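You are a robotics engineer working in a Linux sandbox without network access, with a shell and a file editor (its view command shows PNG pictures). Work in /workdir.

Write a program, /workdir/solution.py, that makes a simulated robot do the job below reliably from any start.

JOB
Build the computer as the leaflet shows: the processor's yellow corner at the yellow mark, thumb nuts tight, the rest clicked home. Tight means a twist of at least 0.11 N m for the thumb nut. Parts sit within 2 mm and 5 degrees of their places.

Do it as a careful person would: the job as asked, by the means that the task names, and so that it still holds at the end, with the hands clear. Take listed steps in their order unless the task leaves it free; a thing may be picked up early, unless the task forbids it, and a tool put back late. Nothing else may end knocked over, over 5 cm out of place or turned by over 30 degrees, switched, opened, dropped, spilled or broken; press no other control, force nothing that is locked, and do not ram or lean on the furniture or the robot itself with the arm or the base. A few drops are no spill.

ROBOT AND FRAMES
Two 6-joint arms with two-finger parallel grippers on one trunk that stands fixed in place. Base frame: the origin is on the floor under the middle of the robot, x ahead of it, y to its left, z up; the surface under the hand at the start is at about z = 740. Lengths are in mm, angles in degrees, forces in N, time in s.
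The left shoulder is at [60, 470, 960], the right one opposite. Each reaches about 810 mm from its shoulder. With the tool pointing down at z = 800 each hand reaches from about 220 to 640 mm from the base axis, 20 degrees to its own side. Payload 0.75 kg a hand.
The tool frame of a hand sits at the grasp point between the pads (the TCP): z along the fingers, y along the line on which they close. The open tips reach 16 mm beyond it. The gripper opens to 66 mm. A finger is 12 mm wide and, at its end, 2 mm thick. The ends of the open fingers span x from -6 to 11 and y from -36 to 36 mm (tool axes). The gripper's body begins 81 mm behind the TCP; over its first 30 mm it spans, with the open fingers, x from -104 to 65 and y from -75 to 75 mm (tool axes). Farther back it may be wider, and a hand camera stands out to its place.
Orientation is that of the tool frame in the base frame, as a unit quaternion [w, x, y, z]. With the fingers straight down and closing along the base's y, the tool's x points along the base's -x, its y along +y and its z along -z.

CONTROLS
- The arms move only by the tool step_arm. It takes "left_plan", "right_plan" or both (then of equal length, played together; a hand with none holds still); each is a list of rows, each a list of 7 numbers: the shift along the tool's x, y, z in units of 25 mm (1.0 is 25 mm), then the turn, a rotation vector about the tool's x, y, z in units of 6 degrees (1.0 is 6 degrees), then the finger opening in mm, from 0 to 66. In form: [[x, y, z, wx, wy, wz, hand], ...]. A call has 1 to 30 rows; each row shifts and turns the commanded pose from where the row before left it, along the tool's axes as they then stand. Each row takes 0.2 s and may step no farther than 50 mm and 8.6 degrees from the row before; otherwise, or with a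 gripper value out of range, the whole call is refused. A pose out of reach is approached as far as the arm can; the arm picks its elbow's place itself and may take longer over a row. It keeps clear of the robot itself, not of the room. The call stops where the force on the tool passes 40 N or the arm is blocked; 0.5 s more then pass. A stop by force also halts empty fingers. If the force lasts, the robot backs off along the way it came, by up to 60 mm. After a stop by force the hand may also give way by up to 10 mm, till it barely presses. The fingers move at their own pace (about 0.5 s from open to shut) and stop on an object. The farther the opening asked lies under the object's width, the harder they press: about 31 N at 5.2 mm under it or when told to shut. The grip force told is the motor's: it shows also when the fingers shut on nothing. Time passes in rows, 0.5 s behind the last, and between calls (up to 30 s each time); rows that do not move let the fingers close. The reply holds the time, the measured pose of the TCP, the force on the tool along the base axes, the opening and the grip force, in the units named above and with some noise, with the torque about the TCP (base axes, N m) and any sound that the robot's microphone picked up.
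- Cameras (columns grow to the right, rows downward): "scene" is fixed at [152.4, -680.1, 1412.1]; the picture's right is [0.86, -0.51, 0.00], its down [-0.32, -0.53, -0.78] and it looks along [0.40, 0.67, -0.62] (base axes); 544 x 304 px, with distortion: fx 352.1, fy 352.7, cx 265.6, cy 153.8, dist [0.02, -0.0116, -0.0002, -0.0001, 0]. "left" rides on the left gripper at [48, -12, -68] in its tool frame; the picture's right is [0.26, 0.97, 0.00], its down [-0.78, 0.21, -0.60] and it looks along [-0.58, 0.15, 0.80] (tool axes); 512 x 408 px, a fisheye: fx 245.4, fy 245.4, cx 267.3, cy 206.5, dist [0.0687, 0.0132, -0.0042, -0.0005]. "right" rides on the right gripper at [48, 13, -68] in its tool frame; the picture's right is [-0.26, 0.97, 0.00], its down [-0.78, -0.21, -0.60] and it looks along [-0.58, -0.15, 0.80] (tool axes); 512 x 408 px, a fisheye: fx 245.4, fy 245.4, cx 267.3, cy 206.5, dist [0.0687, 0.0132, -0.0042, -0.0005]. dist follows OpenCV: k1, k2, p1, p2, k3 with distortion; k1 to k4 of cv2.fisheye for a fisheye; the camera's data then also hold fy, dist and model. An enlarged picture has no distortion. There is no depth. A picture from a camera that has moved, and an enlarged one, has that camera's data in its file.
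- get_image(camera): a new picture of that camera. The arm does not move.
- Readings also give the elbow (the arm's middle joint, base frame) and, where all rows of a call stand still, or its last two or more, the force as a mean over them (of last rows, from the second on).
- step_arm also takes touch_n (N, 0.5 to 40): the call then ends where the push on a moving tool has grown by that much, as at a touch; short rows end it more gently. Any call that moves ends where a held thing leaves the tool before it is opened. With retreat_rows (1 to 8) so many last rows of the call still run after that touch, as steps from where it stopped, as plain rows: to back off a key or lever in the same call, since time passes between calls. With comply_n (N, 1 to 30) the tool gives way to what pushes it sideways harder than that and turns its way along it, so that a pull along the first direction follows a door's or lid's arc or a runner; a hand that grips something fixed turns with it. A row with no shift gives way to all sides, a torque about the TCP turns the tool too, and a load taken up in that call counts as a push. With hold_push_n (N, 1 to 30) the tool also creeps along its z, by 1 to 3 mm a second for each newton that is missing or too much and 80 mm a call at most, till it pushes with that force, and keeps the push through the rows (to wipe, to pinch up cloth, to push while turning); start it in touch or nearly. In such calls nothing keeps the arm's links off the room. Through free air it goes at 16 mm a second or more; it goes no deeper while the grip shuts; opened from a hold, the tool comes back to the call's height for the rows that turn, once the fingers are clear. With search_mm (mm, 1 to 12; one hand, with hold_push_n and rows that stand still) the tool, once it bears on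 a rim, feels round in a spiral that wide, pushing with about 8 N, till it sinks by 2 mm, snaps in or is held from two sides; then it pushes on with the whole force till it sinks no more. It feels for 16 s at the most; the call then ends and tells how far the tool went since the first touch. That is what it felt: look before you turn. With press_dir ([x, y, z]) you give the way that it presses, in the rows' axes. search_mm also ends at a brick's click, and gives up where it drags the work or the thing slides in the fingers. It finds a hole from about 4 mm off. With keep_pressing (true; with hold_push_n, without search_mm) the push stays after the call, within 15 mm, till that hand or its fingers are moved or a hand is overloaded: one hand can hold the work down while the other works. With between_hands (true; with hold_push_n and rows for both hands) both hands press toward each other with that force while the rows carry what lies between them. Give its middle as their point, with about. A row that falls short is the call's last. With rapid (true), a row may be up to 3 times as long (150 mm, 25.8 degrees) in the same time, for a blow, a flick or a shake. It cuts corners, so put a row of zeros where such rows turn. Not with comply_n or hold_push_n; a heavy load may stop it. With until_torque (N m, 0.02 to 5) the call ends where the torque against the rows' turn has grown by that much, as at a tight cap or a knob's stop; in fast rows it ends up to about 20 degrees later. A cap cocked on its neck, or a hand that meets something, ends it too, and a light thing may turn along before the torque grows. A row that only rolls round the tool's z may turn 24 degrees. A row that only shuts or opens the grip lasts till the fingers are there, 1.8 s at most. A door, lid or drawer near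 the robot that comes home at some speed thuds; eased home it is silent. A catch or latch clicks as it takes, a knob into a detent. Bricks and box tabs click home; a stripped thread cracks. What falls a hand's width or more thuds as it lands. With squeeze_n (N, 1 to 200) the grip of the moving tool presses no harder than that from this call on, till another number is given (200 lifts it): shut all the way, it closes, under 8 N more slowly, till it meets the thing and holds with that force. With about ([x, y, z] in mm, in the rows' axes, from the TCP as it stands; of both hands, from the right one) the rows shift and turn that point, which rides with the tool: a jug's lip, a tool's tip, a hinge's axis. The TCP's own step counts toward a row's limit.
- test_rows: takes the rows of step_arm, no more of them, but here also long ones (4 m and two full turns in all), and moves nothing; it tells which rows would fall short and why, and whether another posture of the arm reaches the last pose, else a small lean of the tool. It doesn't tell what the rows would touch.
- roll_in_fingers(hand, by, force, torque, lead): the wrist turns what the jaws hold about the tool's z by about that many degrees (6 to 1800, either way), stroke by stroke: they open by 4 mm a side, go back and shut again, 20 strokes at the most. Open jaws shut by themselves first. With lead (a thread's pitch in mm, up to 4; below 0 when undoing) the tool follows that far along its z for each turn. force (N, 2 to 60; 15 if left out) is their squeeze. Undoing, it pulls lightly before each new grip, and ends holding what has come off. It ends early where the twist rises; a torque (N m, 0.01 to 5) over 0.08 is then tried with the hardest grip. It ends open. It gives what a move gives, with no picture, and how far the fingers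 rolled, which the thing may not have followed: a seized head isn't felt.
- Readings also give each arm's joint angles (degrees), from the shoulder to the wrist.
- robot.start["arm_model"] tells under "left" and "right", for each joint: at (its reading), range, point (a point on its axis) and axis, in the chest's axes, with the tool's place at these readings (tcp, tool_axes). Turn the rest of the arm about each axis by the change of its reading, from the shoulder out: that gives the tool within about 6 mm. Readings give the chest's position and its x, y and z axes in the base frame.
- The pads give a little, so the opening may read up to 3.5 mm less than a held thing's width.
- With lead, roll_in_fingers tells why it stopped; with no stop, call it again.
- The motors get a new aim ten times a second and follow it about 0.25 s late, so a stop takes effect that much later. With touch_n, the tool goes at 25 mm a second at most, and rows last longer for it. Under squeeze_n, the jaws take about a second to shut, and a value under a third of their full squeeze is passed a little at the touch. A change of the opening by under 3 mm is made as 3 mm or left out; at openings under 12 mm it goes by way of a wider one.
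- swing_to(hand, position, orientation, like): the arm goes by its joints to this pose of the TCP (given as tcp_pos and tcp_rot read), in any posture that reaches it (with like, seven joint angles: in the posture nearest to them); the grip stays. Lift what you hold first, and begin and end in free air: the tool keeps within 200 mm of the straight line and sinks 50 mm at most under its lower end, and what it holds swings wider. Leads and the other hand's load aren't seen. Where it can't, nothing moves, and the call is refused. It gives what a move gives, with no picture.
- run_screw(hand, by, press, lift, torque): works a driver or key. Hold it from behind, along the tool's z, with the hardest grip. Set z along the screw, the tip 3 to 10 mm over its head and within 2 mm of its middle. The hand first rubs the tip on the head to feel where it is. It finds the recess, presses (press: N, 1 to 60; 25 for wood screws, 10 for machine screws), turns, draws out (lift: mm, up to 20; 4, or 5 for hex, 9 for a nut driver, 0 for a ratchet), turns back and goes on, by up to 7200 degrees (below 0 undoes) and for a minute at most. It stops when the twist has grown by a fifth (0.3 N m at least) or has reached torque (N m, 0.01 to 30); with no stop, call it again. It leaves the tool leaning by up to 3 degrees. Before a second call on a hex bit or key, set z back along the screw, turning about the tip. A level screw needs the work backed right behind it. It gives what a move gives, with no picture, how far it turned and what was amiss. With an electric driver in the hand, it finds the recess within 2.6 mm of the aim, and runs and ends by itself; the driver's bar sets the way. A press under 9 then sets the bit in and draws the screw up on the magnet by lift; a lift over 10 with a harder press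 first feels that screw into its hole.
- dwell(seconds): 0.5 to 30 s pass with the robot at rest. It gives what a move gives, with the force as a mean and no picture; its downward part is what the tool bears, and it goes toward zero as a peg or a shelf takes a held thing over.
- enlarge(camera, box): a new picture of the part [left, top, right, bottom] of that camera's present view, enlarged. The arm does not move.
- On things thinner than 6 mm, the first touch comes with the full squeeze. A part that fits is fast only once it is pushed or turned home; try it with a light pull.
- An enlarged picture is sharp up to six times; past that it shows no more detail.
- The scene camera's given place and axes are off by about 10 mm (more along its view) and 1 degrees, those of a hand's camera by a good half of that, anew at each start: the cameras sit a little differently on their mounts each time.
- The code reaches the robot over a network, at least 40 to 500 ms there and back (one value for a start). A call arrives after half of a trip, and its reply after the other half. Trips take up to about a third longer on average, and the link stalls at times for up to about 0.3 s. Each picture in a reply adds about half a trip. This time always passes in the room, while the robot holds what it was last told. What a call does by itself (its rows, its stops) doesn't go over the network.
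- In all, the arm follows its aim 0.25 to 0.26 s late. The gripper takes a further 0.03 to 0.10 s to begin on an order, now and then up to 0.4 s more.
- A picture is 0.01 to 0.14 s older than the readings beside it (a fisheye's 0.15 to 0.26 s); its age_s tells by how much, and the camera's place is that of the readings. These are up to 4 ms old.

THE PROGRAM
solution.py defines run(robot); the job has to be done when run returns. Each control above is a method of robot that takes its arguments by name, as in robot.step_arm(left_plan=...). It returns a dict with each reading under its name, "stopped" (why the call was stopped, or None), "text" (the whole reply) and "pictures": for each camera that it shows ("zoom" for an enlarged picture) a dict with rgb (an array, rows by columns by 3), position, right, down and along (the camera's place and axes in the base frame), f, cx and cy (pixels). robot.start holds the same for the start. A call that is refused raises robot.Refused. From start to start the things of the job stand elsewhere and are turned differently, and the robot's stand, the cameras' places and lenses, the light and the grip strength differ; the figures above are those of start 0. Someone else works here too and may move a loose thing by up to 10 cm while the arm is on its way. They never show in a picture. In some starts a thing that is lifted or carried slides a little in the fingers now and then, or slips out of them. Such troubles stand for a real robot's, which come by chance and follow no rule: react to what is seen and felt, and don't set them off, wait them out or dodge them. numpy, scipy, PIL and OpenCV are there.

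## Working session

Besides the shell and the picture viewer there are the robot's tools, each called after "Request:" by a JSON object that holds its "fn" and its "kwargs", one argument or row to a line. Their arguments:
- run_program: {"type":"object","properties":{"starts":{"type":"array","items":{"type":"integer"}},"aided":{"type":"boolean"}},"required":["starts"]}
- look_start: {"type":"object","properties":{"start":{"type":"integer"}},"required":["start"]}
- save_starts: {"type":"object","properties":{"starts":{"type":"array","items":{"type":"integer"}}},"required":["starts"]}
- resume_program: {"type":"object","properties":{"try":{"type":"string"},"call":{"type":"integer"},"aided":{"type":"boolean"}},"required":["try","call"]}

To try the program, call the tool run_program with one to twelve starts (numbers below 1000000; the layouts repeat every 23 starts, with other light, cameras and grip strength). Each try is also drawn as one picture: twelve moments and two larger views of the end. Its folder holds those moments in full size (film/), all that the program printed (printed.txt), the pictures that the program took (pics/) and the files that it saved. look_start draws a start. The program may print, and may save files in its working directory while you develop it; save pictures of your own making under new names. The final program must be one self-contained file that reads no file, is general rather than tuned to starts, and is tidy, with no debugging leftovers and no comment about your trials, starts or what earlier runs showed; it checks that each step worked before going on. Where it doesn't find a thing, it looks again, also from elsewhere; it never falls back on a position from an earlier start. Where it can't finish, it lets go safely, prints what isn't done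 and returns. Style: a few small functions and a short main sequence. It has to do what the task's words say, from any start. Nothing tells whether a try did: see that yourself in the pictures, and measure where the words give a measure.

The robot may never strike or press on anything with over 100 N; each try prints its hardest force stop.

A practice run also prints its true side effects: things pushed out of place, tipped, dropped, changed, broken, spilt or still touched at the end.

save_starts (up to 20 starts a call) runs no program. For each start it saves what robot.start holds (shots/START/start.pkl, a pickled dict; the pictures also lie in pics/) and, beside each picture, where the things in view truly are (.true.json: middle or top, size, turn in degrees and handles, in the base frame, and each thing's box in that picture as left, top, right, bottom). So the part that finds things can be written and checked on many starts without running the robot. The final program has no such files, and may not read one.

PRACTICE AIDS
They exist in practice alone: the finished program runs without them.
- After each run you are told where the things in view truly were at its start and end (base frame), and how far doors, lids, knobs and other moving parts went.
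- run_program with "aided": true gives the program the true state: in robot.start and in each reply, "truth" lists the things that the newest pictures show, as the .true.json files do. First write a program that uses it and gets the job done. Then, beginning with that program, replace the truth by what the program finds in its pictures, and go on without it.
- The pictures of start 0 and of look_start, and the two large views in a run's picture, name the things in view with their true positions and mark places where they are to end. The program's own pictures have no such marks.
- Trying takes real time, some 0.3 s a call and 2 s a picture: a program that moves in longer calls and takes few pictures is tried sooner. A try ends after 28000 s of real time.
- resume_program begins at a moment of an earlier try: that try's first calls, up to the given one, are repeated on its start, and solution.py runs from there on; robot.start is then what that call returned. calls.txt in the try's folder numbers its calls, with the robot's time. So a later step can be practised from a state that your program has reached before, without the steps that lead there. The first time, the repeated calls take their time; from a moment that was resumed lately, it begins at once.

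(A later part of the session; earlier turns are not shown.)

```bash
cd /workdir/dev/src; cat b_vision.py; cd /workdir/runs; wc 041*/say.txt; grep -v "^\[.*spot\|haul" 041_start76/say.txt | cut -c1-220 | sed -n 9,140p
```

```text
# ---------------------------------------------------------------- pictures and model fitting

def tone(rgb):
    """Colours on a scale on which shade and colour cast are mere offsets."""
    return np.log(np.asarray(rgb, np.float32) + 18)


class Shot:
    """A picture and the pose of the camera that took it."""

    def __init__(self, picture, pose, hands=()):
        self.rgb, self.pose, self.hands = picture['rgb'], pose, list(hands)
        self.size = np.array(self.rgb.shape[1::-1])
        self.f = np.array([picture['f'], picture.get('fy', picture['f'])])
        self.c = np.array([picture['cx'], picture['cy']]) - 0.5
        self.model = picture.get('model')
        self.k = picture.get('dist')
        self.slopes = {}

    def bend(self, a):
        """Distorted radius in focal lengths at an angle from the axis."""
        if self.model == 'fisheye':
            return a * (1 + sum(k * a ** (2 * i + 2) for i, k in enumerate(self.k)))
        r = np.tan(np.minimum(a, 1.4))
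        return r * (1 + self.k[0] * r ** 2 + self.k[1] * np.minimum(r, 1.2) ** 4) if self.model else r

    def project(self, points):
        q = apply(inv(self.pose), points)
        r = np.maximum(np.hypot(q[..., 0], q[..., 1]), 1e-9)
        a = np.minimum(np.arctan2(r, q[..., 2]), 1.6)
        return q[..., :2] * (self.bend(a) / r)[..., None] * self.f + self.c

    def rays(self, pixels):
        q = (pixels - self.c) / self.f
        r = np.maximum(np.linalg.norm(q, axis=-1), 1e-9)
        table = np.linspace(0, 1.4, 1500)
        a = np.interp(r, self.bend(table), table)
        return np.concatenate([q * (np.sin(a) / r)[..., None], np.cos(a)[..., None]], -1) @ self.pose[:3, :3].T

    def inside(self, pixels, margin=4):
        ok = ((pixels > margin) & (pixels < self.size - 1 - margin)).all(-1)
        if self.model == 'fisheye':
            ok &= np.linalg.norm(pixels - self.c, axis=-1) < 1.1 * self.f[0] - margin
        return ok

    def slope(self, blur):
        """Colour gradients along x and y, scaled to the height of a step."""
        if blur not in self.slopes:
            smooth = cv2.GaussianBlur(tone(self.rgb), (0, 0), blur)
            gain = 2.5 * np.hypot(blur, 1) / 8
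            self.slopes[blur] = np.dstack([cv2.Sobel(smooth, -1, 1, 0, scale=gain),
                                           cv2.Sobel(smooth, -1, 0, 1, scale=gain)])
        return self.slopes[blur]


def lookup(image, pixels):
    flat = pixels.reshape(len(pixels), -1, 2).astype(np.float32)
    parts = [cv2.remap(image[..., i:i + 3], flat, None, cv2.INTER_LINEAR) for i in range(0, image.shape[2], 3)]
    return np.concatenate(parts, -1).reshape(*pixels.shape[:-1], -1)


class Edges:
    """The edges of some bodies that a shot should show, with the colour step across each."""

    def __init__(self, shot, bodies, others, gap=5.0):
        self.shot = shot
        eye = shot.pose[:3, 3]
        found = [self.facing(body, gap) for body in bodies]
        points, tangents, weight = (np.concatenate(part) for part in zip(*found))
        pixels = shot.project(points)
        along = unit(shot.project(points + 0.1 * tangents) - pixels)
        across = along[:, ::-1] * [-1, 1]
        n, distance = len(points), np.linalg.norm(points - eye, axis=1)
        sides = [shot.rays(pixels + side * across) for side in (1.2, -1.2)]
        depth, index, normal, colour = cast(bodies + others, eye, np.vstack([unit(points - eye), *sides]))
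        ok = (depth[:n] > distance - 0.4) & (np.minimum(depth[n:2 * n], depth[2 * n:]) > distance * 0.96 - 2)
        tones = tone(np.nan_to_num(colour[n:], nan=120))
        step = tones[:n] - tones[n:]
        size = np.linalg.norm(step, axis=1)
        known = (index[n:2 * n] >= 0) & (index[2 * n:] >= 0)
        crease = (normal[n:2 * n] * normal[2 * n:]).sum(1) < 0.8
        signed = size > np.where(known, 0.4, 1.2)
        ok &= signed | ((crease | (size > 0.15)) & (np.maximum(tones[:n], tones[n:]).max(1) > 4.0))
        self.points, self.pixels, self.across = points[ok], pixels[ok], across[ok]
        self.step, self.signed = unit(step)[ok].astype(np.float32), signed[ok]
        self.weight = (weight * np.where(signed, np.minimum(size, 1), 0.3))[ok]

    def facing(self, body, gap):
        """Samples of one body that face the camera, thinned to a gap in pixels."""
        shot, rows = self.shot, body.shape.samples
        view = apply(inv(body.pose), shot.pose[:3, 3]) - rows[:, :3]
        front = [(view * rows[:, k:k + 3]).sum(1) > 0 for k in (6, 9)]
        sharp = (rows[:, 6:9] * rows[:, 9:12]).sum(1) < 0.8
        rows = rows[(front[0] != front[1]) | (front[0] & sharp)]
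        points, tangents = apply(body.pose, rows[:, :3]), rows[:, 3:6] @ body.pose[:3, :3].T
        pixels = shot.project(points)
        length = np.linalg.norm(shot.project(points + tangents * rows[:, 12:13]) - pixels, axis=1)
        total = np.cumsum(np.minimum(length, gap) * shot.inside(pixels)) // gap
        keep = np.diff(total, prepend=0) > 0
        return points[keep], tangents[keep], rows[keep, 13]

    def motion(self, base):
        """Pixel motion of the samples per unit of each of the six pose changes in the base frame."""
        local = apply(inv(base), self.points)
        moves = [self.shot.project(apply(base @ twist(0.05 * d), local)) for d in np.eye(6)]
        return (np.stack(moves, -1) - self.pixels[..., None]) / 0.05

    def response(self, pixels, blur, some=slice(None)):
        """How well the picture at these pixels (samples by trials) looks like each edge, from 0 to 1."""
        g = lookup(self.shot.slope(blur), pixels)
        across, step = self.across[some, None].astype(np.float32), self.step[some, None]
        normal = g[..., :3] * across[..., :1] + g[..., 3:] * across[..., 1:]
        skew = np.linalg.norm(g[..., :3] * across[..., 1:] - g[..., 3:] * across[..., :1], axis=-1)
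        size = np.linalg.norm(normal, axis=-1)
        match = (normal * step).sum(-1)
        match = np.where(self.signed[some, None], match - 0.4 * np.sqrt(np.maximum(size ** 2 - match ** 2, 0)), size)
        match = np.maximum(match - 0.7 * skew, 0)
        return match / (match + 0.25)

    def measure(self, reach, blur):
        """Offset to the best edge nearby along each sample's normal, and its strength."""
        offsets = np.arange(-reach, reach + 0.1, 0.5)
        score = self.response(self.pixels[:, None] + offsets[:, None] * self.across[:, None], blur)
        peak = (score[:, 1:-1] >= score[:, :-2]) & (score[:, 1:-1] > score[:, 2:])
        best = (score[:, 1:-1] * peak * np.exp(-0.7 * (offsets[1:-1] / reach) ** 2)).argmax(1)
        rows = np.arange(len(best))
        a, b, c = (score[rows, best + k] for k in range(3))
        exact = offsets[best + 1] + 0.25 * np.clip((c - a) / np.maximum(2 * b - a - c, 1e-6), -1, 1)
        return exact, b * peak[rows, best] * (b > 0.15)


class Fit:
    """The rigid move that lays some bodies onto their edges in the shots.

    `spread` gives the expected error (mm and degrees) along and about the axes of `base`:
    six numbers, or the square root of a covariance matrix.
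    """

    def __init__(self, shots, bodies, others, base, spread, search=True):
        self.shots, self.bodies, self.others = shots, bodies, others
        self.base, self.spread = base, np.diag(spread) if np.ndim(spread) == 1 else spread
        self.change, self.score, self.count = np.zeros(6), 0.0, 0
        self.doubt = self.spread @ self.spread.T
        if search:
            self.search()
        for reach, blur in ((5, 1.3), (3, 0.9)):
            self.refine(reach, blur)

    @property
    def move(self):
        return self.base @ twist(self.change) @ inv(self.base)

    @property
    def good(self):
        return self.score > 0.4 and self.count > 12

    def edges(self, gap):
        bodies = [Body(b.shape, self.move @ b.pose) for b in self.bodies]
        found = [Edges(shot, bodies, self.others, gap) for shot in self.shots]
        return [e for e in found if len(e.points) > 3]

    def search(self, trials=500):
        """Annealed random search through the expected error, from blurred to sharp."""
        rng = np.random.default_rng(0)
        sets = []
        for e in self.edges(5):
            some = rng.permutation(len(e.points))[:400 // len(self.shots)]
            sets.append((e, some, e.motion(self.base)[some] @ self.spread))
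        if not sets:
            return
        motion = np.concatenate([m for _, _, m in sets])
        metric = np.einsum('nij,nik->jk', motion, motion) / len(motion)
        wide = np.sqrt(np.trace(metric))
        pool, blurs = np.zeros((1, 6)), [b for b in (9, 6, 6, 4, 4, 2.5, 2.5, 1.3) if b < max(0.5 * wide, 3)]
        for k, blur in enumerate(blurs):
            scatter = np.linalg.cholesky(np.linalg.inv(np.eye(6) + (k > 0) * metric / blur ** 2))
            count = trials * (1 if k else 4)
            pool = np.vstack([pool, pool[rng.integers(len(pool), size=count)] + rng.normal(size=(count, 6)) @ scatter.T])
            score = sum(e.weight[some] @ e.response(e.pixels[some, None] + np.einsum('nij,tj->nti', m, pool), blur, some)
                        for e, some, m in sets) / sum(e.weight[some].sum() for e, some, _ in sets)
            pool = pool[np.argsort(0.002 * (pool ** 2).sum(1) - score)[:24 if k < 3 else 8]]
        self.change = self.spread @ pool[0]

    def refine(self, reach, blur):
        """Robust least squares on the distances to the nearest matching edges."""
        found = self.edges(4)
        if not found:
            self.score, self.count = 0.0, 0
            return
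        base = self.base @ twist(self.change)
        J = np.vstack([np.einsum('ni,nij->nj', e.across, e.motion(base)) for e in found])
        offset, strength = (np.concatenate(part) for part in zip(*(e.measure(reach, blur) for e in found)))
        weight = np.concatenate([e.weight for e in found])
        prior, d = np.linalg.inv(self.spread @ self.spread.T), np.zeros(6)
        for scale in np.geomspace(0.6 * reach, 0.25 * reach, 6):
            w = weight * strength / (1 + ((offset - J @ d) / scale) ** 2) ** 2
            information = J.T @ (J * w[:, None]) + prior
            d = np.linalg.solve(information, J.T @ (w * offset) - prior @ self.change)
        self.change = untwist(twist(self.change) @ twist(d))
        good = (np.abs(offset - J @ d) < 1.3) & (strength > 0)
        self.score, self.count = (weight * good).sum() / weight.sum(), int(good.sum())
        self.doubt = np.linalg.inv(information)


def hue(rgb):
    """Colour without its brightness."""
    t = tone(rgb)
    return t - t.mean(-1, keepdims=True)
   203   2766  15550 041_start47/say.txt
   526   5109  29082 041_start48/say.txt
   236   3240  18226 041_start50/say.txt
   249   3406  18884 041_start51/say.txt
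   200   2818  15943 041_start63/say.txt
   324   4432  24987 041_start76/say.txt
  1738  21771 122672 total
[34 61s] found 0.25 [-151.2    82.57    7.5 ] [0.48 0.87 0.1 ]
[34 61s] found 0.28 [-210.59  145.52   -1.33] [-0.44 -0.89  0.13]
[34 61s] found 0.24 [-202.17   51.31   -1.05] [ 0.5  -0.86  0.08]
[34 61s] found 0.22 [-195.09  -41.2    -0.57] [-0.25 -0.96  0.1 ]
[34 61s] INSTALL motherboard left 1.04 [  6.14  88.1   23.62   0.   130.     0.  ] 50.0 6.573584560601532
[38 93s] build 0.6 [ 0.06 -1.86  0.    0.   -0.   -0.06] [ 0.06 -1.81  0.    0.   -0.   -0.06]
[45 103s] pick look 0.9 [ 1.45  2.06 -0.27  0.18 -0.68  0.13]
[48 107s] pick look 0.75 [-0.02 -0.36 -0.11  0.12 -0.06  0.06]
[51 111s] at grasp True [ 0.11  0.05  0.82 -0.02  0.26 -0.23]
[52 112s] gripped 23.8 [-0.04  0.03  0.58  0.17  0.45 -0.24] [-0.9 -0.3 -0.3]
[55 116s] lifted True 23.8 [ 0.35  0.06  0.38 -0.32  1.04 -0.12] [ 1.3 -1.  -5.5]
   #58 step_arm: heard: thud | stopped in row 8 (left hand): the held thing left the tool; the commanded pose is now the measured one
[58 124s] TROUBLE the motherboard slipped out of the fingers
[65 132s] found 0.26 [ 97.07 147.08  23.98] [-0.01  0.04  1.  ]
[65 132s] study 0.09 [ 97.07 147.08  23.98] [-0.01  0.04  1.  ] 32.57
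[70 138s] study 0.11 [ 97.07 147.08  23.98] [-0.01  0.04  1.  ] 32.57
[75 148s] study 0.11 [ 97.07 147.08  23.98] [-0.01  0.04  1.  ] 32.57
[82 163s] study 0.11 [ 97.07 147.08  23.98] [-0.01  0.04  1.  ] 32.57
[86 171s] [   0.88   -0.25    0.44   -2.85    0.93    0.42   -0.22    0.14 -545.18   71.77 -748.59] 13.969579774572665
[90 178s] [   0.9    -0.26    0.44   -2.83    0.95    0.43   -0.21    0.15 -545.16   71.7  -748.68] 43.25841489920158
[95 188s] [   0.9    -0.24    0.39   -2.85    0.97    0.45   -0.18    0.12 -545.26   71.75 -748.75] 34.7556230509623
[99 194s] [   0.9    -0.24    0.39   -2.83    0.97    0.46   -0.07    0.16 -545.37   71.68 -748.81] 22.4382488123441
[103 200s] [  -0.5    -0.28    0.53    0.97   -0.86    2.82    0.36    0.6  -552.25   69.97 -747.67] 17.546679911205615
[107 206s] [  -0.48   -0.31    0.58    0.97   -0.88    2.84    0.38    0.58 -552.07   69.79 -747.78] 46.74395779472933
[111 215s] [  -0.44   -0.34    0.63    0.95   -0.89    2.88    0.4     0.52 -551.82   69.58 -747.73] 42.31778913977682
[115 224s] [  -0.45   -0.33    0.63    0.96   -0.9     2.86    0.47    0.48 -551.82   69.53 -747.74] 39.10950538845677
[115 224s] found 0.34 [ 88.75 170.71  24.76] [0. 0. 1.]
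[120 230s] study 0.76 [ 81.99 173.37  37.4 ] [-0.    0.16  0.99] -0.65
[126 243s] study 0.72 [ 81.96 173.3   37.35] [-0.    0.16  0.99] -0.65
[126 243s] INSTALL motherboard left 1.12 [ -6.57  88.1   20.9  169.14  -0.    61.56] 40.0 6.699847506372976
[130 250s] build 0.76 [ 0.31  1.45  0.   -0.   -0.   -0.05] [ 0.37 -0.33  0.    0.   -0.   -0.12]
[139 264s] pick look 0.79 [-0.25  1.72  0.16 -0.    0.21  0.07]
[143 268s] pick look 0.79 [ 0.16  0.19  0.07  0.04  0.03 -0.  ]
[144 271s] at grasp True [-0.2  -0.61 -0.2  -0.26  0.04  0.08]
[145 272s] gripped 23.8 [ 0.2  -0.29 -0.33 -0.21 -0.03  0.09] [-3.1  1.9  2.5]
[149 275s] lifted True 23.8 [ 0.11 -0.01 -0.27 -0.22 -0.13  0.09] [ 1.6 -1.4 -5.6]
[158 290s] sight True [-3.26 -4.48 24.16  0.24 -0.08 -0.39] [-0.13  0.03 -0.28 -0.38  0.05 -0.05]
[160 294s]  settled True [-0.    0.31 -0.21  0.25  0.02  0.09]
[166 297s] sight True [ 0.22  0.28 15.87  0.22  0.02  0.09] [-0.25  0.06 -0.31 -0.35  0.04 -0.05]
[174 306s] peck 0 [ 0.97 -0.53 11.03 -0.47 -0.43  0.35] [ 2.2 -1.3  1.3]
[193 323s] peck 1 [-1.24 -1.13  7.33 -1.36 -1.76 -0.24] [ 0.9 -3.4  2.6]
[207 336s] peck 2 [ 0.45 -1.39  4.88  0.09 -0.56  0.24] [-12.4   8.9  11.3]
[221 349s] peck 3 [ 0.3  -0.81  3.04 -1.09 -1.32  0.06] [-1.9  2.5 -1.1]
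[228 353s] sight True [-0.87  0.39  1.5  -0.47 -0.64  0.03] [ 0.32 -0.35 -0.89 -0.45 -0.86 -0.32]
[237 363s] DONE motherboard True False [-0.76  0.81  0.24 -0.06  0.06  0.09]
[237 363s] STEP 0 True wall 262 cpu 62
[238 365s] checkpoint s0
[238 365s] DRAG 61.65 10.41 3.81 [-12.  46.   0.] 18.0 1 [ 125.   -126.     26.04]
[245 383s] at grasp True [-0.21  0.82  1.07  0.43 -0.31  0.4 ]
[246 384s] gripped 15.7 [-0.42  0.74  1.09  0.26 -0.34  0.32] [2.7 1.1 0.3]
[270 412s] build 0.85 [ 5.93  4.91  0.01  0.01  0.01 -2.78] [-4.82 40.92  0.02  0.01  0.01 14.64]
[272 414s] build 0.85 [ 0.12 -0.1   0.    0.    0.   -0.06] [-4.71 40.86  0.02  0.01  0.01 14.59]
[272 414s] DRAG 23.87 10.59 0.53 [-16.   6.   0.] 18.0 1 [ -30. -110.   20.]
[280 435s] at grasp True [-0.74 -0.27  0.32 -0.2  -0.   -0.  ]
[281 436s] gripped 27.5 [-0.63 -0.34  0.25 -0.16  0.01  0.04] [-0.6 -0.2  4.1]
   #295 step_arm: stopped in row 2 (right hand): the held thing left the tool; the commanded pose is now the measured one
[295 452s] TROUBLE the right arm stopped: stopped in row 2 (right hand): the held thing left the tool; the commanded pose is now the measured one
[299 457s] DRAG 40.79 10.42 1.3 [-12.  46.   0.] 18.0 1 [ 65.   -92.    25.83]
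[315 488s] at grasp False [-0.45  0.09  0.63  0.17  0.04 -0.01]
[316 489s] gripped 0.0 [ 0.23 -0.49 -0.08 -0.11  0.25 -0.05] [-3.3  0.2  0.9]
[316 489s] TROUBLE the fingers did not close as they should
[328 513s] study 0.83 [-196.55  -41.46    0.46] [-0.26 -0.96  0.08] -104.82
[336 532s] study 0.59 [-197.    -42.11   -0.06] [-0.24 -0.96  0.12] -103.75
[336 532s] INSTALL thumb nut right 0.7 [ -4.28   0.    47.     0.   140.     0.  ] 40.0 24.036473247930026
[341 545s] build 0.12 [-0.92  5.29 -0.   -0.   -0.    0.14] [ 27.66 -58.72   0.02   0.01   0.01  11.97]
[350 558s] pick look 0.79 [ 0.3  -0.12  0.66  1.68  0.7  -0.93]
[354 562s] pick look 0.73 [-0.35 -0.18  0.6   0.37 -0.13  0.14]
[357 566s] at grasp True [-0.61  0.13  0.12  0.22  0.1   0.16]
[358 568s] gripped 16.2 [-0.7   0.57 -0.06  0.18  0.    0.4 ] [-1.4 -0.9  1.4]
[362 571s] lifted True 16.2 [-0.05  0.22 -0.23 -1.15 -3.5  -0.03] [ 1.2  0.1 -2.2]
[371 584s] sight True [ 0.65  1.28 18.79 -0.7  -3.27 -0.18] [ 2.09 -0.29  0.05 -0.65 -0.17 -0.04]
[375 590s]  settled True [ 0.06  0.43  0.13 -0.09 -0.3   0.  ]
[381 594s] sight True [ 0.41  0.46  9.24 -0.09 -0.21 -0.24] [ 1.65 -0.22  0.16 -0.63 -0.26  0.03]
[390 603s] peck 0 [ 0.42 -1.35 -0.42 -0.43  0.02  0.18] [-2.8 -2.2  0.8]
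[397 608s] sight True [-2.4  -1.99 -5.42 -0.7   0.69 -0.16] [ 1.62 -0.17 -1.09 -0.35 -0.32  0.01]
[414 625s] peck 1 [ 0.28  0.58 -0.91  0.47 -0.9  -0.57] [-1.7 -1.8  0.6]
[421 631s] sight True [-2.94  0.62 -6.53  0.52 -0.04 -0.87] [ 1.76 -0.33 -1.11 -0.2  -0.35  0.01]
[431 642s] peck 2 [ 0.58 -0.19 -0.06  0.86 -1.02 -0.43] [-1.6 -1.8  1.5]
[438 648s] sight True [-3.89 -0.13 -7.29  0.95 -0.22 -0.59] [ 1.72 -0.01 -0.12 -0.26 -0.09  0.01]
[447 658s] peck 3 [-0.3  -0.46  0.36  0.71 -0.63 -0.09] [ 1.5  1.2 -2.2]
[454 664s] sight True [-4.67 -2.95 -7.15  0.56  0.29 -0.8 ] [ 1.84 -0.11 -0.07 -0.18 -0.1   0.01]
[462 672s] sight True [ 0.3   0.61  9.58  0.56  0.37 -0.52] [ 1.4  -0.11  0.18 -0.35 -0.21  0.  ]
[470 680s] peck 4 [ 0.68  0.7   0.36  0.52 -0.49  0.5 ] [ 1.2  0.3 -0.7]
[477 686s] sight True [-2.83 -0.61 -4.17  0.29  0.26  0.06] [ 1.91 -0.35 -0.95 -0.02 -0.4  -0.01]
[488 698s] peck 5 [ 0.06  0.32 -0.52  0.63 -0.92  0.13] [ 0.1 -0.5  0.2]
[495 704s] sight True [-2.41 -1.45 -7.06  0.18 -0.38 -0.19] [ 2.01 -0.43 -1.18  0.09 -0.18  0.02]
[508 718s] peck 6 [-0.02 -0.26  1.32  0.06 -0.09 -0.29] [ 0.1 -0.6 -1.6]
[515 723s] sight True [-3.73 -2.92 -6.91 -0.12  0.68 -0.54] [ 2.15 -0.22  1.01 -0.03 -0.28  0.04]
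[525 735s] peck 7 [ 0.24  0.55 -0.59  0.39 -0.74  0.15] [ 2.5  0.4 -0.1]
[532 740s] sight True [-3.07 -2.42 -7.73 -0.04 -0.02 -0.31] [ 1.84 -0.12  1.16  0.01 -0.26  0.04]
[540 748s] sight True [ 1.92  0.46 10.28  0.55 -0.14 -0.21] [ 1.18  0.01  1.43 -0.27 -0.31  0.01]
[542 751s]  settled True [-0.72  0.48 -0.84  0.67 -0.63 -0.34]
[548 755s] sight True [-1.6   0.71  8.65  0.63 -0.62 -0.37] [ 1.87 -0.2   1.23 -0.26 -0.33 -0.05]
[552 760s]  settled False [-0.38 -0.75 -0.75 -0.34  0.   -0.01]
[558 764s] sight True [ 0.59 -1.16  9.02 -0.39 -0.06 -0.45] [ 1.16 -0.09  1.54 -0.27 -0.37  0.  ]
[568 774s] peck 8 [ 0.09  0.31 -0.05  0.37 -0.82 -0.33] [-0.9 -1.4 -0.1]
[575 779s] sight True [-3.38 -1.31 -5.39  0.12  0.01 -0.53] [ 2.05 -0.23  1.22  0.01 -0.5   0.03]
[590 795s] peck 9 [ 0.02 -0.41 -1.83  0.53 -0.98 -0.22] [-1.4 -1.1  0.9]
[597 800s] sight True [-3.93 -1.22 -7.56  0.76 -0.39 -0.5 ] [ 1.76 -0.11  1.19  0.07 -0.2   0.02]
[611 815s] peck 10 [ 0.87 -0.58 -0.31  0.8  -1.06 -0.54] [-0.5 -1.   0.8]
[618 820s] sight True [-2.88 -2.43 -5.82  0.64 -0.13 -1.01] [ 2.04 -0.19  1.17  0.06 -0.47  0.03]
[627 831s] peck 11 [-1.06 -1.24  0.15  0.74 -1.    0.18] [-0.4  1.5 -0.4]
[634 836s] sight True [-4.43 -4.04 -6.65  0.54 -0.37 -0.37] [ 2.02 -0.18  1.18  0.06 -0.43  0.03]
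[642 845s] sight True [ 0.82 -0.54  9.73  0.28 -0.18 -0.06] [ 1.49 -0.12  1.37 -0.21 -0.33  0.01]
[655 857s] peck 12 [ 0.6   0.75 -0.08  0.8  -1.13 -0.04] [-1.5 -1.4  0.4]
[662 862s] sight True [-3.52 -0.33 -7.44  0.64 -0.25 -0.65] [ 2.14 -0.19  1.1   0.11 -0.28  0.02]
[672 874s] peck 13 [ 0.03 -0.21  8.49  0.46 -0.23 -0.4 ] [ 0.5  0.5 -1.4]
[679 881s] peck 14 [ 0.04 -1.1   0.34  0.06 -0.22  0.26] [-1.8 -0.4  1.4]
[686 886s] sight True [-3.26 -2.27 -5.37  0.27  0.55 -0.09] [ 2.02 -0.25  1.26  0.06 -0.5   0.07]
[695 897s] peck 15 [ 0.59 -0.3  -0.34  0.65 -1.04  0.9 ] [-0.8 -1.6  1. ]
[702 902s] sight True [-2.52 -2.04 -6.98  0.63 -0.6   0.7 ] [ 2.08 -0.2   1.15  0.09 -0.47  0.05]
[710 911s] sight True [ 2.01  0.63 10.34  0.26 -0.41 -0.14] [ 1.7  -0.21  1.36 -0.22 -0.29  0.03]
[711 913s]  settled True [ 0.86  0.46  0.02  0.33 -0.75  0.22]
[717 916s] sight True [ 0.48  0.43  9.44  0.2  -0.77  0.2 ] [ 1.92 -0.25  1.22 -0.16 -0.29 -0.02]
[730 929s] peck 16 [-0.15 -0.24 -0.23  0.73 -1.26 -0.  ] [-1.5 -1.9  0.9]
[737 934s] sight True [-4.43 -2.72 -7.13  0.05 -0.65 -0.19] [ 1.96 -0.21  1.15  0.1  -0.24  0.01]
[750 948s] peck 17 [-1.03 -0.5  -0.56  0.41 -1.09 -0.08] [-2.  -1.6  0.3]
[757 954s] sight True [-4.82 -2.9  -7.95  0.29 -0.41 -0.69] [ 2.33 -0.29  0.97  0.12 -0.1  -0.01]
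[765 964s] peck 18 [ 0.08 -0.27  6.94  0.66 -0.62  0.04] [-1.3 -0.8  0. ]
[771 970s] peck 19 [-0.47 -1.89 -0.24 -0.11 -0.34  0.47] [-1.1 -2.  -0.3]
[778 975s] sight True [-3.17 -2.77 -6.96 -0.08  0.65  0.07] [ 1.92 -0.23  1.25  0.12 -0.36  0.06]
[786 984s] sight True [ 0.42  0.1   8.86  0.39  0.03 -0.04] [ 1.55 -0.22  1.45 -0.23 -0.33  0.02]
[796 994s] peck 20 [ 1.27  0.17  0.27  1.09 -1.07  0.53] [-0.5 -1.  -0.4]
[803 999s] sight True [-2.75 -1.18 -6.15  0.83 -0.06  0.23] [ 1.96 -0.22  1.24  0.07 -0.45  0.04]
[811 1009s] peck 21 [ 0.42  0.55  0.16  0.68 -1.11  0.41] [-2.3 -2.4  0.9]
[818 1014s] sight True [-3.55 -0.21 -7.4   0.73 -0.46  0.28] [ 2.02 -0.2   1.16  0.11 -0.22  0.03]
[829 1027s] peck 22 [ 0.24  0.97  4.93  0.66 -1.06  0.09] [0.6 0.6 1.7]
[838 1036s] peck 23 [ 1.26 -0.61 -0.56  0.53 -1.15 -0.17] [-2.  -2.   1.6]
[845 1041s] sight True [-2.78 -2.28 -9.24  0.47 -0.31 -0.58] [ 1.93 -0.19  1.09  0.09 -0.18  0.03]
[847 1046s] TROUBLE the thumb nut does not go into its place
[874 1078s] study 0.77 [-196.5   -40.09   -1.28] [-0.23 -0.97  0.08] -103.63
[879 1084s] study 0.54 [-196.08  -40.6    -0.8 ] [-0.25 -0.96  0.09] -104.43
```

```bash
cd /workdir/runs; grep "haul" 041_start76/say.txt | cut -c1-200; grep -v "^\[.*spot\|haul" 041_start48/say.txt | cut -c1-200 | sed -n 9,135p
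```

```text
[247 385s] haul [22.23 75.18  0.13  0.25 -0.61 17.61] [0.25 1.08 0.  ] [-10.1  -5.4   1.1] 15.7
[248 386s] haul [20.05 73.87  0.28  0.36 -0.48 17.29] [0.23 2.05 0.  ] [-8.8 -5.8  1.1] 15.7
[249 387s] haul [19.31 73.24  0.08  0.29 -0.4  17.01] [0.18 3.17 0.  ] [-6.5 -7.5  0.4] 15.7
[250 388s] haul [18.9  72.91  0.05  0.24 -0.56 16.9 ] [0.11 4.34 0.  ] [-5.3 -8.6 -1.2] 15.7
[251 389s] haul [18.43 72.6  -0.01  0.19 -0.69 16.8 ] [0.   5.53 0.  ] [-3.6 -8.9 -1. ] 15.7
[252 390s] haul [17.63 70.48 -0.13 -0.12 -0.38 16.13] [-0.2   6.48  0.  ] [ 3.4 -7.3 -3.8] 15.7
[253 391s] haul [17.09 69.46 -0.25 -0.06 -0.5  15.94] [-0.39  7.58  0.  ] [ -1.4 -10.4  -2. ] 15.7
[254 392s] haul [16.97 66.42 -0.67 -0.3  -0.31 15.17] [-0.55  8.43  0.  ] [  2.7 -10.2  -4. ] 15.9
[255 393s] haul [17.71 59.32 -0.69 -0.41 -0.12 14.16] [-0.51  8.72  0.  ] [  4.7 -11.6  -4.6] 15.9
[256 394s] haul [17.34 51.19 -0.73 -0.27 -0.38 12.68] [-0.25  8.78  0.  ] [  2.  -10.1  -3.6] 15.9
[257 395s] haul [17.03 40.73 -0.97 -0.65 -0.4  10.32] [0.26 8.44 0.  ] [ 2.1 -8.2 -5.4] 15.9
[258 396s] haul [14.31 31.99 -0.97 -0.63 -0.54  8.27] [0.8  8.21 0.  ] [  0.8 -10.6  -3.2] 15.9
[259 397s] haul [10.67 23.02 -0.88 -0.79 -0.31  6.17] [1.2  7.94 0.  ] [ 3.6 -9.1 -4. ] 16.2
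[260 398s] haul [ 7.75 14.41 -1.09 -0.6  -0.49  3.86] [1.59 7.76 0.  ] [ 2.4 -7.7 -6.2] 16.2
[261 399s] haul [ 3.89  6.43 -1.35 -0.77 -0.29  2.05] [1.82 7.67 0.  ] [ 2.  -8.4 -5.2] 16.2
[262 400s] haul [ 1.35 -0.03 -1.39 -0.96 -0.14  0.49] [2.   7.65 0.  ] [ 1.9 -8.2 -4.9] 16.2
[282 438s] haul [ -1.84 -48.4    0.1   -0.51   0.57   2.66] [-0.03 -1.14  0.  ] [ 8.4  7.2 -0.1] 27.5
[283 438s] haul [ -1.91 -48.     0.46  -0.68   0.73   2.24] [-0.06 -2.26  0.  ] [10.6 11.1 -1.8] 27.3
[284 440s] haul [ -0.12 -47.33   0.16  -0.49   0.23   2.08] [ 0.14 -3.34  0.  ] [ 5.4  7.  -3.4] 27.3
[285 441s] haul [ -0.09 -47.22   0.23  -0.54   0.31   2.08] [ 0.34 -4.5   0.  ] [ 6.6 11.5  0.2] 27.3
[286 442s] haul [ -0.09 -47.14   0.22  -0.53   0.3    2.09] [ 0.55 -5.66  0.  ] [ 2.7  9.1 -2.2] 27.3
[287 443s] haul [ -0.09 -47.06   0.3   -0.55   0.35   1.87] [ 0.75 -6.83  0.  ] [ 6.4 13.6  1. ] 27.3
[288 444s] haul [  0.45 -45.07   0.2   -0.04   0.14   1.73] [ 1.03 -7.74  0.  ] [ 0.7 11.7 -4.1] 27.3
[289 445s] haul [  0.49 -44.86   0.26  -0.19   0.32   1.67] [ 1.29 -8.89  0.  ] [ 4.4 15.6  0.6] 27.3
[290 446s] haul [  0.   -42.29   0.27   0.05   0.15   1.43] [ 1.5  -9.72  0.  ] [-0.4 13.9 -1.3] 27.3
[291 447s] haul [  0.23 -41.74   0.34  -0.3    0.63   1.4 ] [  1.71 -10.83   0.  ] [ 3.2 18.8 -0.7] 27.3
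[292 448s] haul [ -0.53 -37.08   0.14   0.24   0.38   1.53] [  1.82 -11.39   0.  ] [ 0.5 15.1  0.1] 27.3
[293 449s] haul [ -0.54 -32.75   0.38   0.15   0.47   1.28] [  1.9 -12.    0. ] [ 3.  19.4  0.8] 27.3
[294 450s] haul [ -3.08 -22.59   0.19   0.51   0.19   1.47] [  1.64 -11.85   0.  ] [ 0.6 17.6  0.8] 27.5
[34 63s] found 0.24 [-164.41  -60.65    7.19] [-0.1  -0.99  0.1 ]
[34 63s] found 0.29 [-167.65   71.46    6.61] [-0.28 -0.95  0.12]
[34 63s] found 0.27 [-189.13  160.6     2.94] [-0.57 -0.81 -0.14]
[34 63s] found 0.24 [-187.19   -0.52    2.57] [-0.77  0.62 -0.15]
[34 63s] found 0.38 [-163.59 -379.1     7.07] [ 0. -0.  1.]
[34 63s] INSTALL motherboard left 0.43 [  5.24  88.1   22.52 175.73  -0.    38.96] 25.0 7.501090440875792
[38 97s] build 0.68 [ 0.02 -2.21  0.    0.   -0.    0.09] [ 0.02 -2.28  0.    0.   -0.    0.09]
[46 108s] pick look 0.84 [-0.53  0.19  0.91 -0.41 -0.18 -0.07]
[50 114s] pick look 0.83 [ 0.28  0.67  0.69  0.07 -0.08  0.03]
[51 117s] at grasp True [ 0.59  0.09 -0.18  0.01 -0.02  0.4 ]
[52 118s] gripped 23.8 [ 0.8   0.25 -0.38  0.05 -0.09  0.32] [-1.2  0.5  3.4]
[56 122s] lifted True 23.8 [ 0.8   0.06 -0.8   0.03  0.    0.21] [ 0.5 -1.2 -4.2]
[65 137s] sight True [ 1.36 -2.4  35.8   0.12 16.13  0.58] [  0.89  -1.13  -1.9   -0.56 -17.22  -0.56]
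[69 147s]  settled True [ 0.07 -0.16  0.45 -0.06 -0.27 -0.17]
[75 150s] sight True [ 0.51 -1.76 16.08 -0.14 -1.36 -0.16] [  1.09  -0.55  -0.99  -0.68 -16.27  -0.59]
[79 157s]  settled False [-1.34 -0.31 -0.37 -0.02  0.29 -0.05]
[85 160s] sight True [-0.47 -0.82 16.39 -0.15  0.22 -0.04] [  0.76  -0.64  -1.14  -0.65 -16.26  -0.56]
[101 177s] peck 0 [ 3.24  1.13  3.52 -0.21 -0.14  1.05] [-6.1  5.8  2.1]
[108 183s] sight True [ 1.72  0.91  5.22 -0.83  2.78  0.61] [  0.97  -1.23  -1.83   0.09 -19.    -0.34]
[117 195s] peck 1 [ 1.63  1.84  7.98 -0.09  0.19  0.57] [-7.   5.6 -1.6]
[127 206s] peck 2 [ 2.36  0.82  4.1  -0.47 -1.18  1.23] [-2.5  5.6 -0.4]
[134 211s] sight True [ 1.45  0.65  4.79 -0.64  2.75  1.11] [  1.01  -0.98  -1.7    0.49 -23.01  -0.55]
[144 224s] peck 3 [ 1.92  1.53  7.25 -0.97 -0.72  0.39] [-2.4  1.9  1.3]
[152 231s] sight True [-0.07  2.22 10.35  0.92  2.82  0.31] [  0.9   -1.22  -1.95   0.18 -25.59  -1.  ]
[157 240s]  settled False [-2.06 -1.61 -0.16  0.19 -0.03 -0.38]
[163 243s] sight True [-1.6  -3.38 18.22  0.27  0.01 -0.46] [  0.95  -1.02  -1.77  -0.14 -25.88  -0.99]
[167 249s]  settled False [ 0.64  0.58 -1.18 -0.04 -0.02  0.23]
[173 253s] sight True [ 0.25  0.39 14.96  0.06 -0.06  0.14] [  1.32  -0.96  -1.6   -0.24 -25.92  -0.89]
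[176 257s] peck 4 [ 2.03 -0.4  19.36  0.36  0.43  0.33] [-2.2  1.2 -3.5]
[188 270s] peck 5 [ 1.24  0.41 10.95 -0.47 -0.55 -0.85] [-1.   0.7 -1.3]
[207 290s] peck 6 [ 0.52  0.7  16.67 -0.48 -0.44 -0.72] [-1.   1.8 -3.6]
[220 304s] peck 7 [ 1.18 -0.67 10.93  0.2   0.26 -0.03] [ 0.   2.5 -1.1]
[228 311s] sight True [-3.25 -2.35 11.86  0.38  0.48 -0.8 ] [  1.18  -0.59  -1.38  -0.33 -26.11  -0.28]
[233 318s]  settled False [-0.7  -0.86 -0.84 -0.17  0.07  0.27]
[239 322s] sight True [-0.57 -1.32 15.19 -0.34 -0.13  0.46] [  1.36  -0.51  -1.08  -0.27 -25.92  -0.49]
[243 328s]  settled False [-0.05 -0.69  0.46  0.13  0.36 -0.67]
[249 331s] sight True [ 0.84 -0.08 17.02  0.09  0.32 -0.63] [  1.25  -0.7   -1.33  -0.28 -25.91  -0.46]
[253 338s]  settled False [-0.24 -0.63  0.07  0.42  0.04 -0.19]
[259 341s] sight True [-0.53 -1.35 16.88  0.43  0.03 -0.29] [  1.25  -0.76  -1.42  -0.36 -25.96  -0.38]
[263 347s]  settled False [ 0.24 -1.39  1.77 -0.24 -0.41 -0.31]
[272 356s] peck 8 [ 0.51 -0.76 11.61 -0.39 -0.42 -0.3 ] [ 1.6 -1.8 -2.1]
[279 364s] peck 9 [ 0.52  0.56 13.72 -0.25 -0.65 -0.53] [ 2.7 -2.6 -4.8]
[284 370s] peck 10 [ 0.48  0.77 16.64 -0.08 -0.15 -0.57] [ 0.2 -0.2 -4.4]
[290 377s] peck 11 [ 0.89 -0.38 11.94 -0.25  0.11 -0.19] [ 2.2 -1.4 -3.7]
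[298 383s] sight True [-0.34 -0.64 17.68 -0.13  0.18 -0.29] [  1.42  -0.83  -1.45  -0.35 -25.89  -0.37]
[310 397s] peck 12 [ 0.25 -0.9  11.46 -1.23 -1.21 -0.16] [ 1.8 -1.1 -0.6]
[320 408s] peck 13 [-0.06 -0.57 14.8  -0.53 -0.81 -0.21] [-1.1  1.4 -4.1]
[331 420s] peck 14 [ 0.66 -0.57 11.46 -0.93 -0.99 -0.89] [-0.5  0.7 -1.2]
[336 426s] peck 15 [ 0.94 -0.53 17.41  0.07 -0.12 -0.44] [-1.3  0.3 -4. ]
[344 433s] sight True [ 0.22  0.44 14.23  0.39 -0.85  0.2 ] [  1.58  -0.47  -1.01  -0.45 -25.18  -0.36]
[347 438s]  settled True [ 0.15 -0.72  0.5   0.04 -0.11 -0.13]
[353 441s] sight True [ 0.04 -0.81 16.69  0.25 -0.12 -0.27] [  1.27  -0.44  -1.19  -0.62 -25.19  -0.2 ]
[359 449s] peck 16 [-0.59 -1.12 11.16 -0.15 -0.42 -1.27] [-2.3  0.2 -2.1]
[369 460s] peck 17 [ 0.71  1.09 17.78  0.25 -0.53 -0.17] [ 0.5  1.6 -4.3]
[382 474s] peck 18 [ 2.04  0.17  7.23 -1.11  0.01  0.69] [ 2.1 -1.6 -2. ]
[390 483s] peck 19 [-0.74 -1.18 11.48 -0.32 -0.72 -0.07] [ 3.1 -1.7 -3.7]
[398 489s] sight True [ 1.22 -1.04 19.95 -0.29  0.4  -0.32] [  1.03  -1.13  -1.83  -0.23 -25.69  -0.3 ]
[402 496s]  settled False [-1.33  1.15 -0.12 -0.22  0.2   0.4 ]
[408 499s] sight True [-1.03  1.15 16.54 -0.15 -0.08  0.45] [  1.4   -0.77  -1.35  -0.25 -25.72  -0.22]
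[409 502s]  settled True [-0.75 -0.45 -0.34 -0.2  -0.18 -0.21]
[415 506s] sight True [-0.18 -0.78 15.48 -0.19 -0.22 -0.21] [  1.14  -0.48  -1.13  -0.3  -25.69  -0.23]
[427 519s] peck 20 [ 0.94  0.55 12.48  0.82  0.92 -0.25] [-1.6  0.6 -3.7]
[446 539s] peck 21 [-0.05 -0.65 11.22 -0.72 -0.61 -0.05] [ 2.9 -2.4 -1.9]
[451 545s] peck 22 [ 0.39  0.32 21.15 -0.01 -0.14  0.22] [ 0.  -0.7 -4.9]
[461 556s] peck 23 [ 0.86 -0.9  11.36 -0.24 -0.14 -0.02] [-1.4  1.8 -0.6]
[463 559s] TROUBLE the motherboard does not go into its place
[491 597s] study 0.81 [ 48.85 288.85  26.62] [-0.01  0.    1.  ] -0.68
[496 608s] study 0.72 [ 49.02 289.16  26.44] [-0.    0.01  1.  ] -0.75
[496 608s] INSTALL motherboard left 0.42 [  5.24  88.1   22.52 175.73  -0.    38.96] 25.0 7.866449319430636
[500 614s] build 0.67 [ 0.13 -0.37 -0.    0.    0.   -0.12] [ 0.15 -2.56  0.    0.   -0.   -0.02]
[508 625s] pick look 0.84 [-0.26  0.59  1.39  0.21  0.07  0.11]
[512 630s] pick look 0.82 [0.31 1.15 0.98 0.04 0.06 0.08]
[513 634s] at grasp True [-0.53 -0.43  0.58 -0.09  0.03 -0.02]
[514 635s] gripped 23.8 [-0.33 -0.15  0.48 -0.    0.05 -0.04] [-3.9  0.9  0.6]
[518 639s] lifted True 23.8 [-0.33  0.08 -0.15 -0.02  0.01  0.  ] [ 1.5 -0.6 -4.3]
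   #521 step_arm: heard: thud | stopped in row 4 (left hand): the held thing left the tool; the commanded pose is now the measured one
[521 647s] TROUBLE the motherboard slipped out of the fingers
[528 655s] study 0.81 [ 52.62 284.4   26.86] [-0.01  0.    1.  ] 0.99
[533 665s] study 0.71 [ 52.81 284.77  26.57] [-0.    0.01  1.  ] 0.94
[533 665s] INSTALL motherboard left 0.42 [  5.24  88.1   22.52 175.73  -0.    38.96] 25.0 7.702121104063217
[537 672s] build 0.62 [ 0.12  0.12 -0.    0.    0.   -0.04] [ 0.26 -2.41 -0.    0.   -0.   -0.07]
[545 683s] pick look 0.85 [-0.36  0.72  1.17  0.23  0.09  0.16]
[549 688s] pick look 0.82 [ 0.08 -0.3   0.55 -0.05  0.02 -0.02]
[558 699s] at grasp False [-1.   -1.17 -0.67  0.   -0.17  0.38]
[559 700s] gripped 23.8 [-0.88 -0.64 -0.77 -0.01 -0.2   0.41] [1.2 0.5 3.4]
[563 704s] lifted True 23.8 [-1.12  0.08 -1.3   0.01 -0.23  0.38] [-0.7 -0.9 -4.3]
[572 715s] sight True [-3.75 -4.94 25.08 -0.21 -0.06 -0.28] [-1.08 -0.23 -1.61 -0.14 -0.23  0.4 ]
[573 719s]  settled True [-0.11 -0.51  1.22  0.02 -0.23 -0.16]
[579 722s] sight True [-0.13 -0.28 16.69  0.02 -0.17 -0.14] [-1.12 -0.36 -1.74 -0.12 -0.24  0.4 ]
[587 732s] peck 0 [ 0.85  0.47  0.12  0.18 -0.3   0.14] [-3.2  2.4  2.4]
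[594 737s] sight True [ 0.58  0.45  0.85 -0.19 -0.05  0.  ] [-1.16 -0.63 -2.09  0.28 -0.55  0.48]
[603 748s] DONE motherboard True False [-0.42  1.18  0.5  -0.02 -0.06 -0.09]
[603 748s] STEP 0 True wall 569 cpu 82
[604 751s] checkpoint s0
[604 751s] DRAG 47.12 7.61 2.34 [-36.  46.   0.] 6.0 1 [110.   -92.    26.04]
[610 768s] at grasp True [ 0.14  1.01  0.45 -0.2   0.19  0.1 ]
[611 769s] gripped 15.6 [ 0.62  1.03  0.37 -0.16  0.12  0.15] [-3.7 -2.3  3.2]
   #622 step_arm: stops so far: 1 | stopped in row 2 (right hand): the arm was blocked; the commanded pose is now the measured one
[622 782s] TROUBLE the right arm stopped: stopped in row 2 (right hand): the arm was blocked; the commanded pose is now the measured one
   #623 swing_to: stops so far: 1
   #624 step_arm: stops so far: 1
   #625 step_arm: stops so far: 1
   #626 swing_to: stops so far: 1
   #627 step_arm: stops so far: 1
   #628 step_arm: stops so far: 1
[628 792s] DRAG 42.24 7.98 1.93 [-28.  46.   0.] 6.0 1 [ 125.   -126.     26.04]
   #629 step_arm: stops so far: 1
   #630 swing_to: stops so far: 1
   #631 step_arm: stops so far: 1
   #632 dwell: stops so far: 1
   #635 step_arm: stops so far: 1
   #636 step_arm: stops so far: 1
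   #637 step_arm: stops so far: 1
   #638 step_arm: stops so far: 1
[638 810s] at grasp True [ 0.61  0.69  1.11  0.14  0.15 -0.25]
   #639 step_arm: stops so far: 1
[639 811s] gripped 15.6 [ 0.78  0.75  1.37  0.02 -0.1  -0.21] [2.4 2.4 0. ]
   #640 step_arm: stops so far: 1
   #641 step_arm: stops so far: 1
   #642 step_arm: stops so far: 1
   #643 step_arm: stops so far: 1
   #644 step_arm: stops so far: 1
   #645 step_arm: stops so far: 1
   #646 step_arm: stops so far: 1
   #647 step_arm: stops so far: 1
   #648 step_arm: stops so far: 1
   #649 step_arm: stops so far: 1
```

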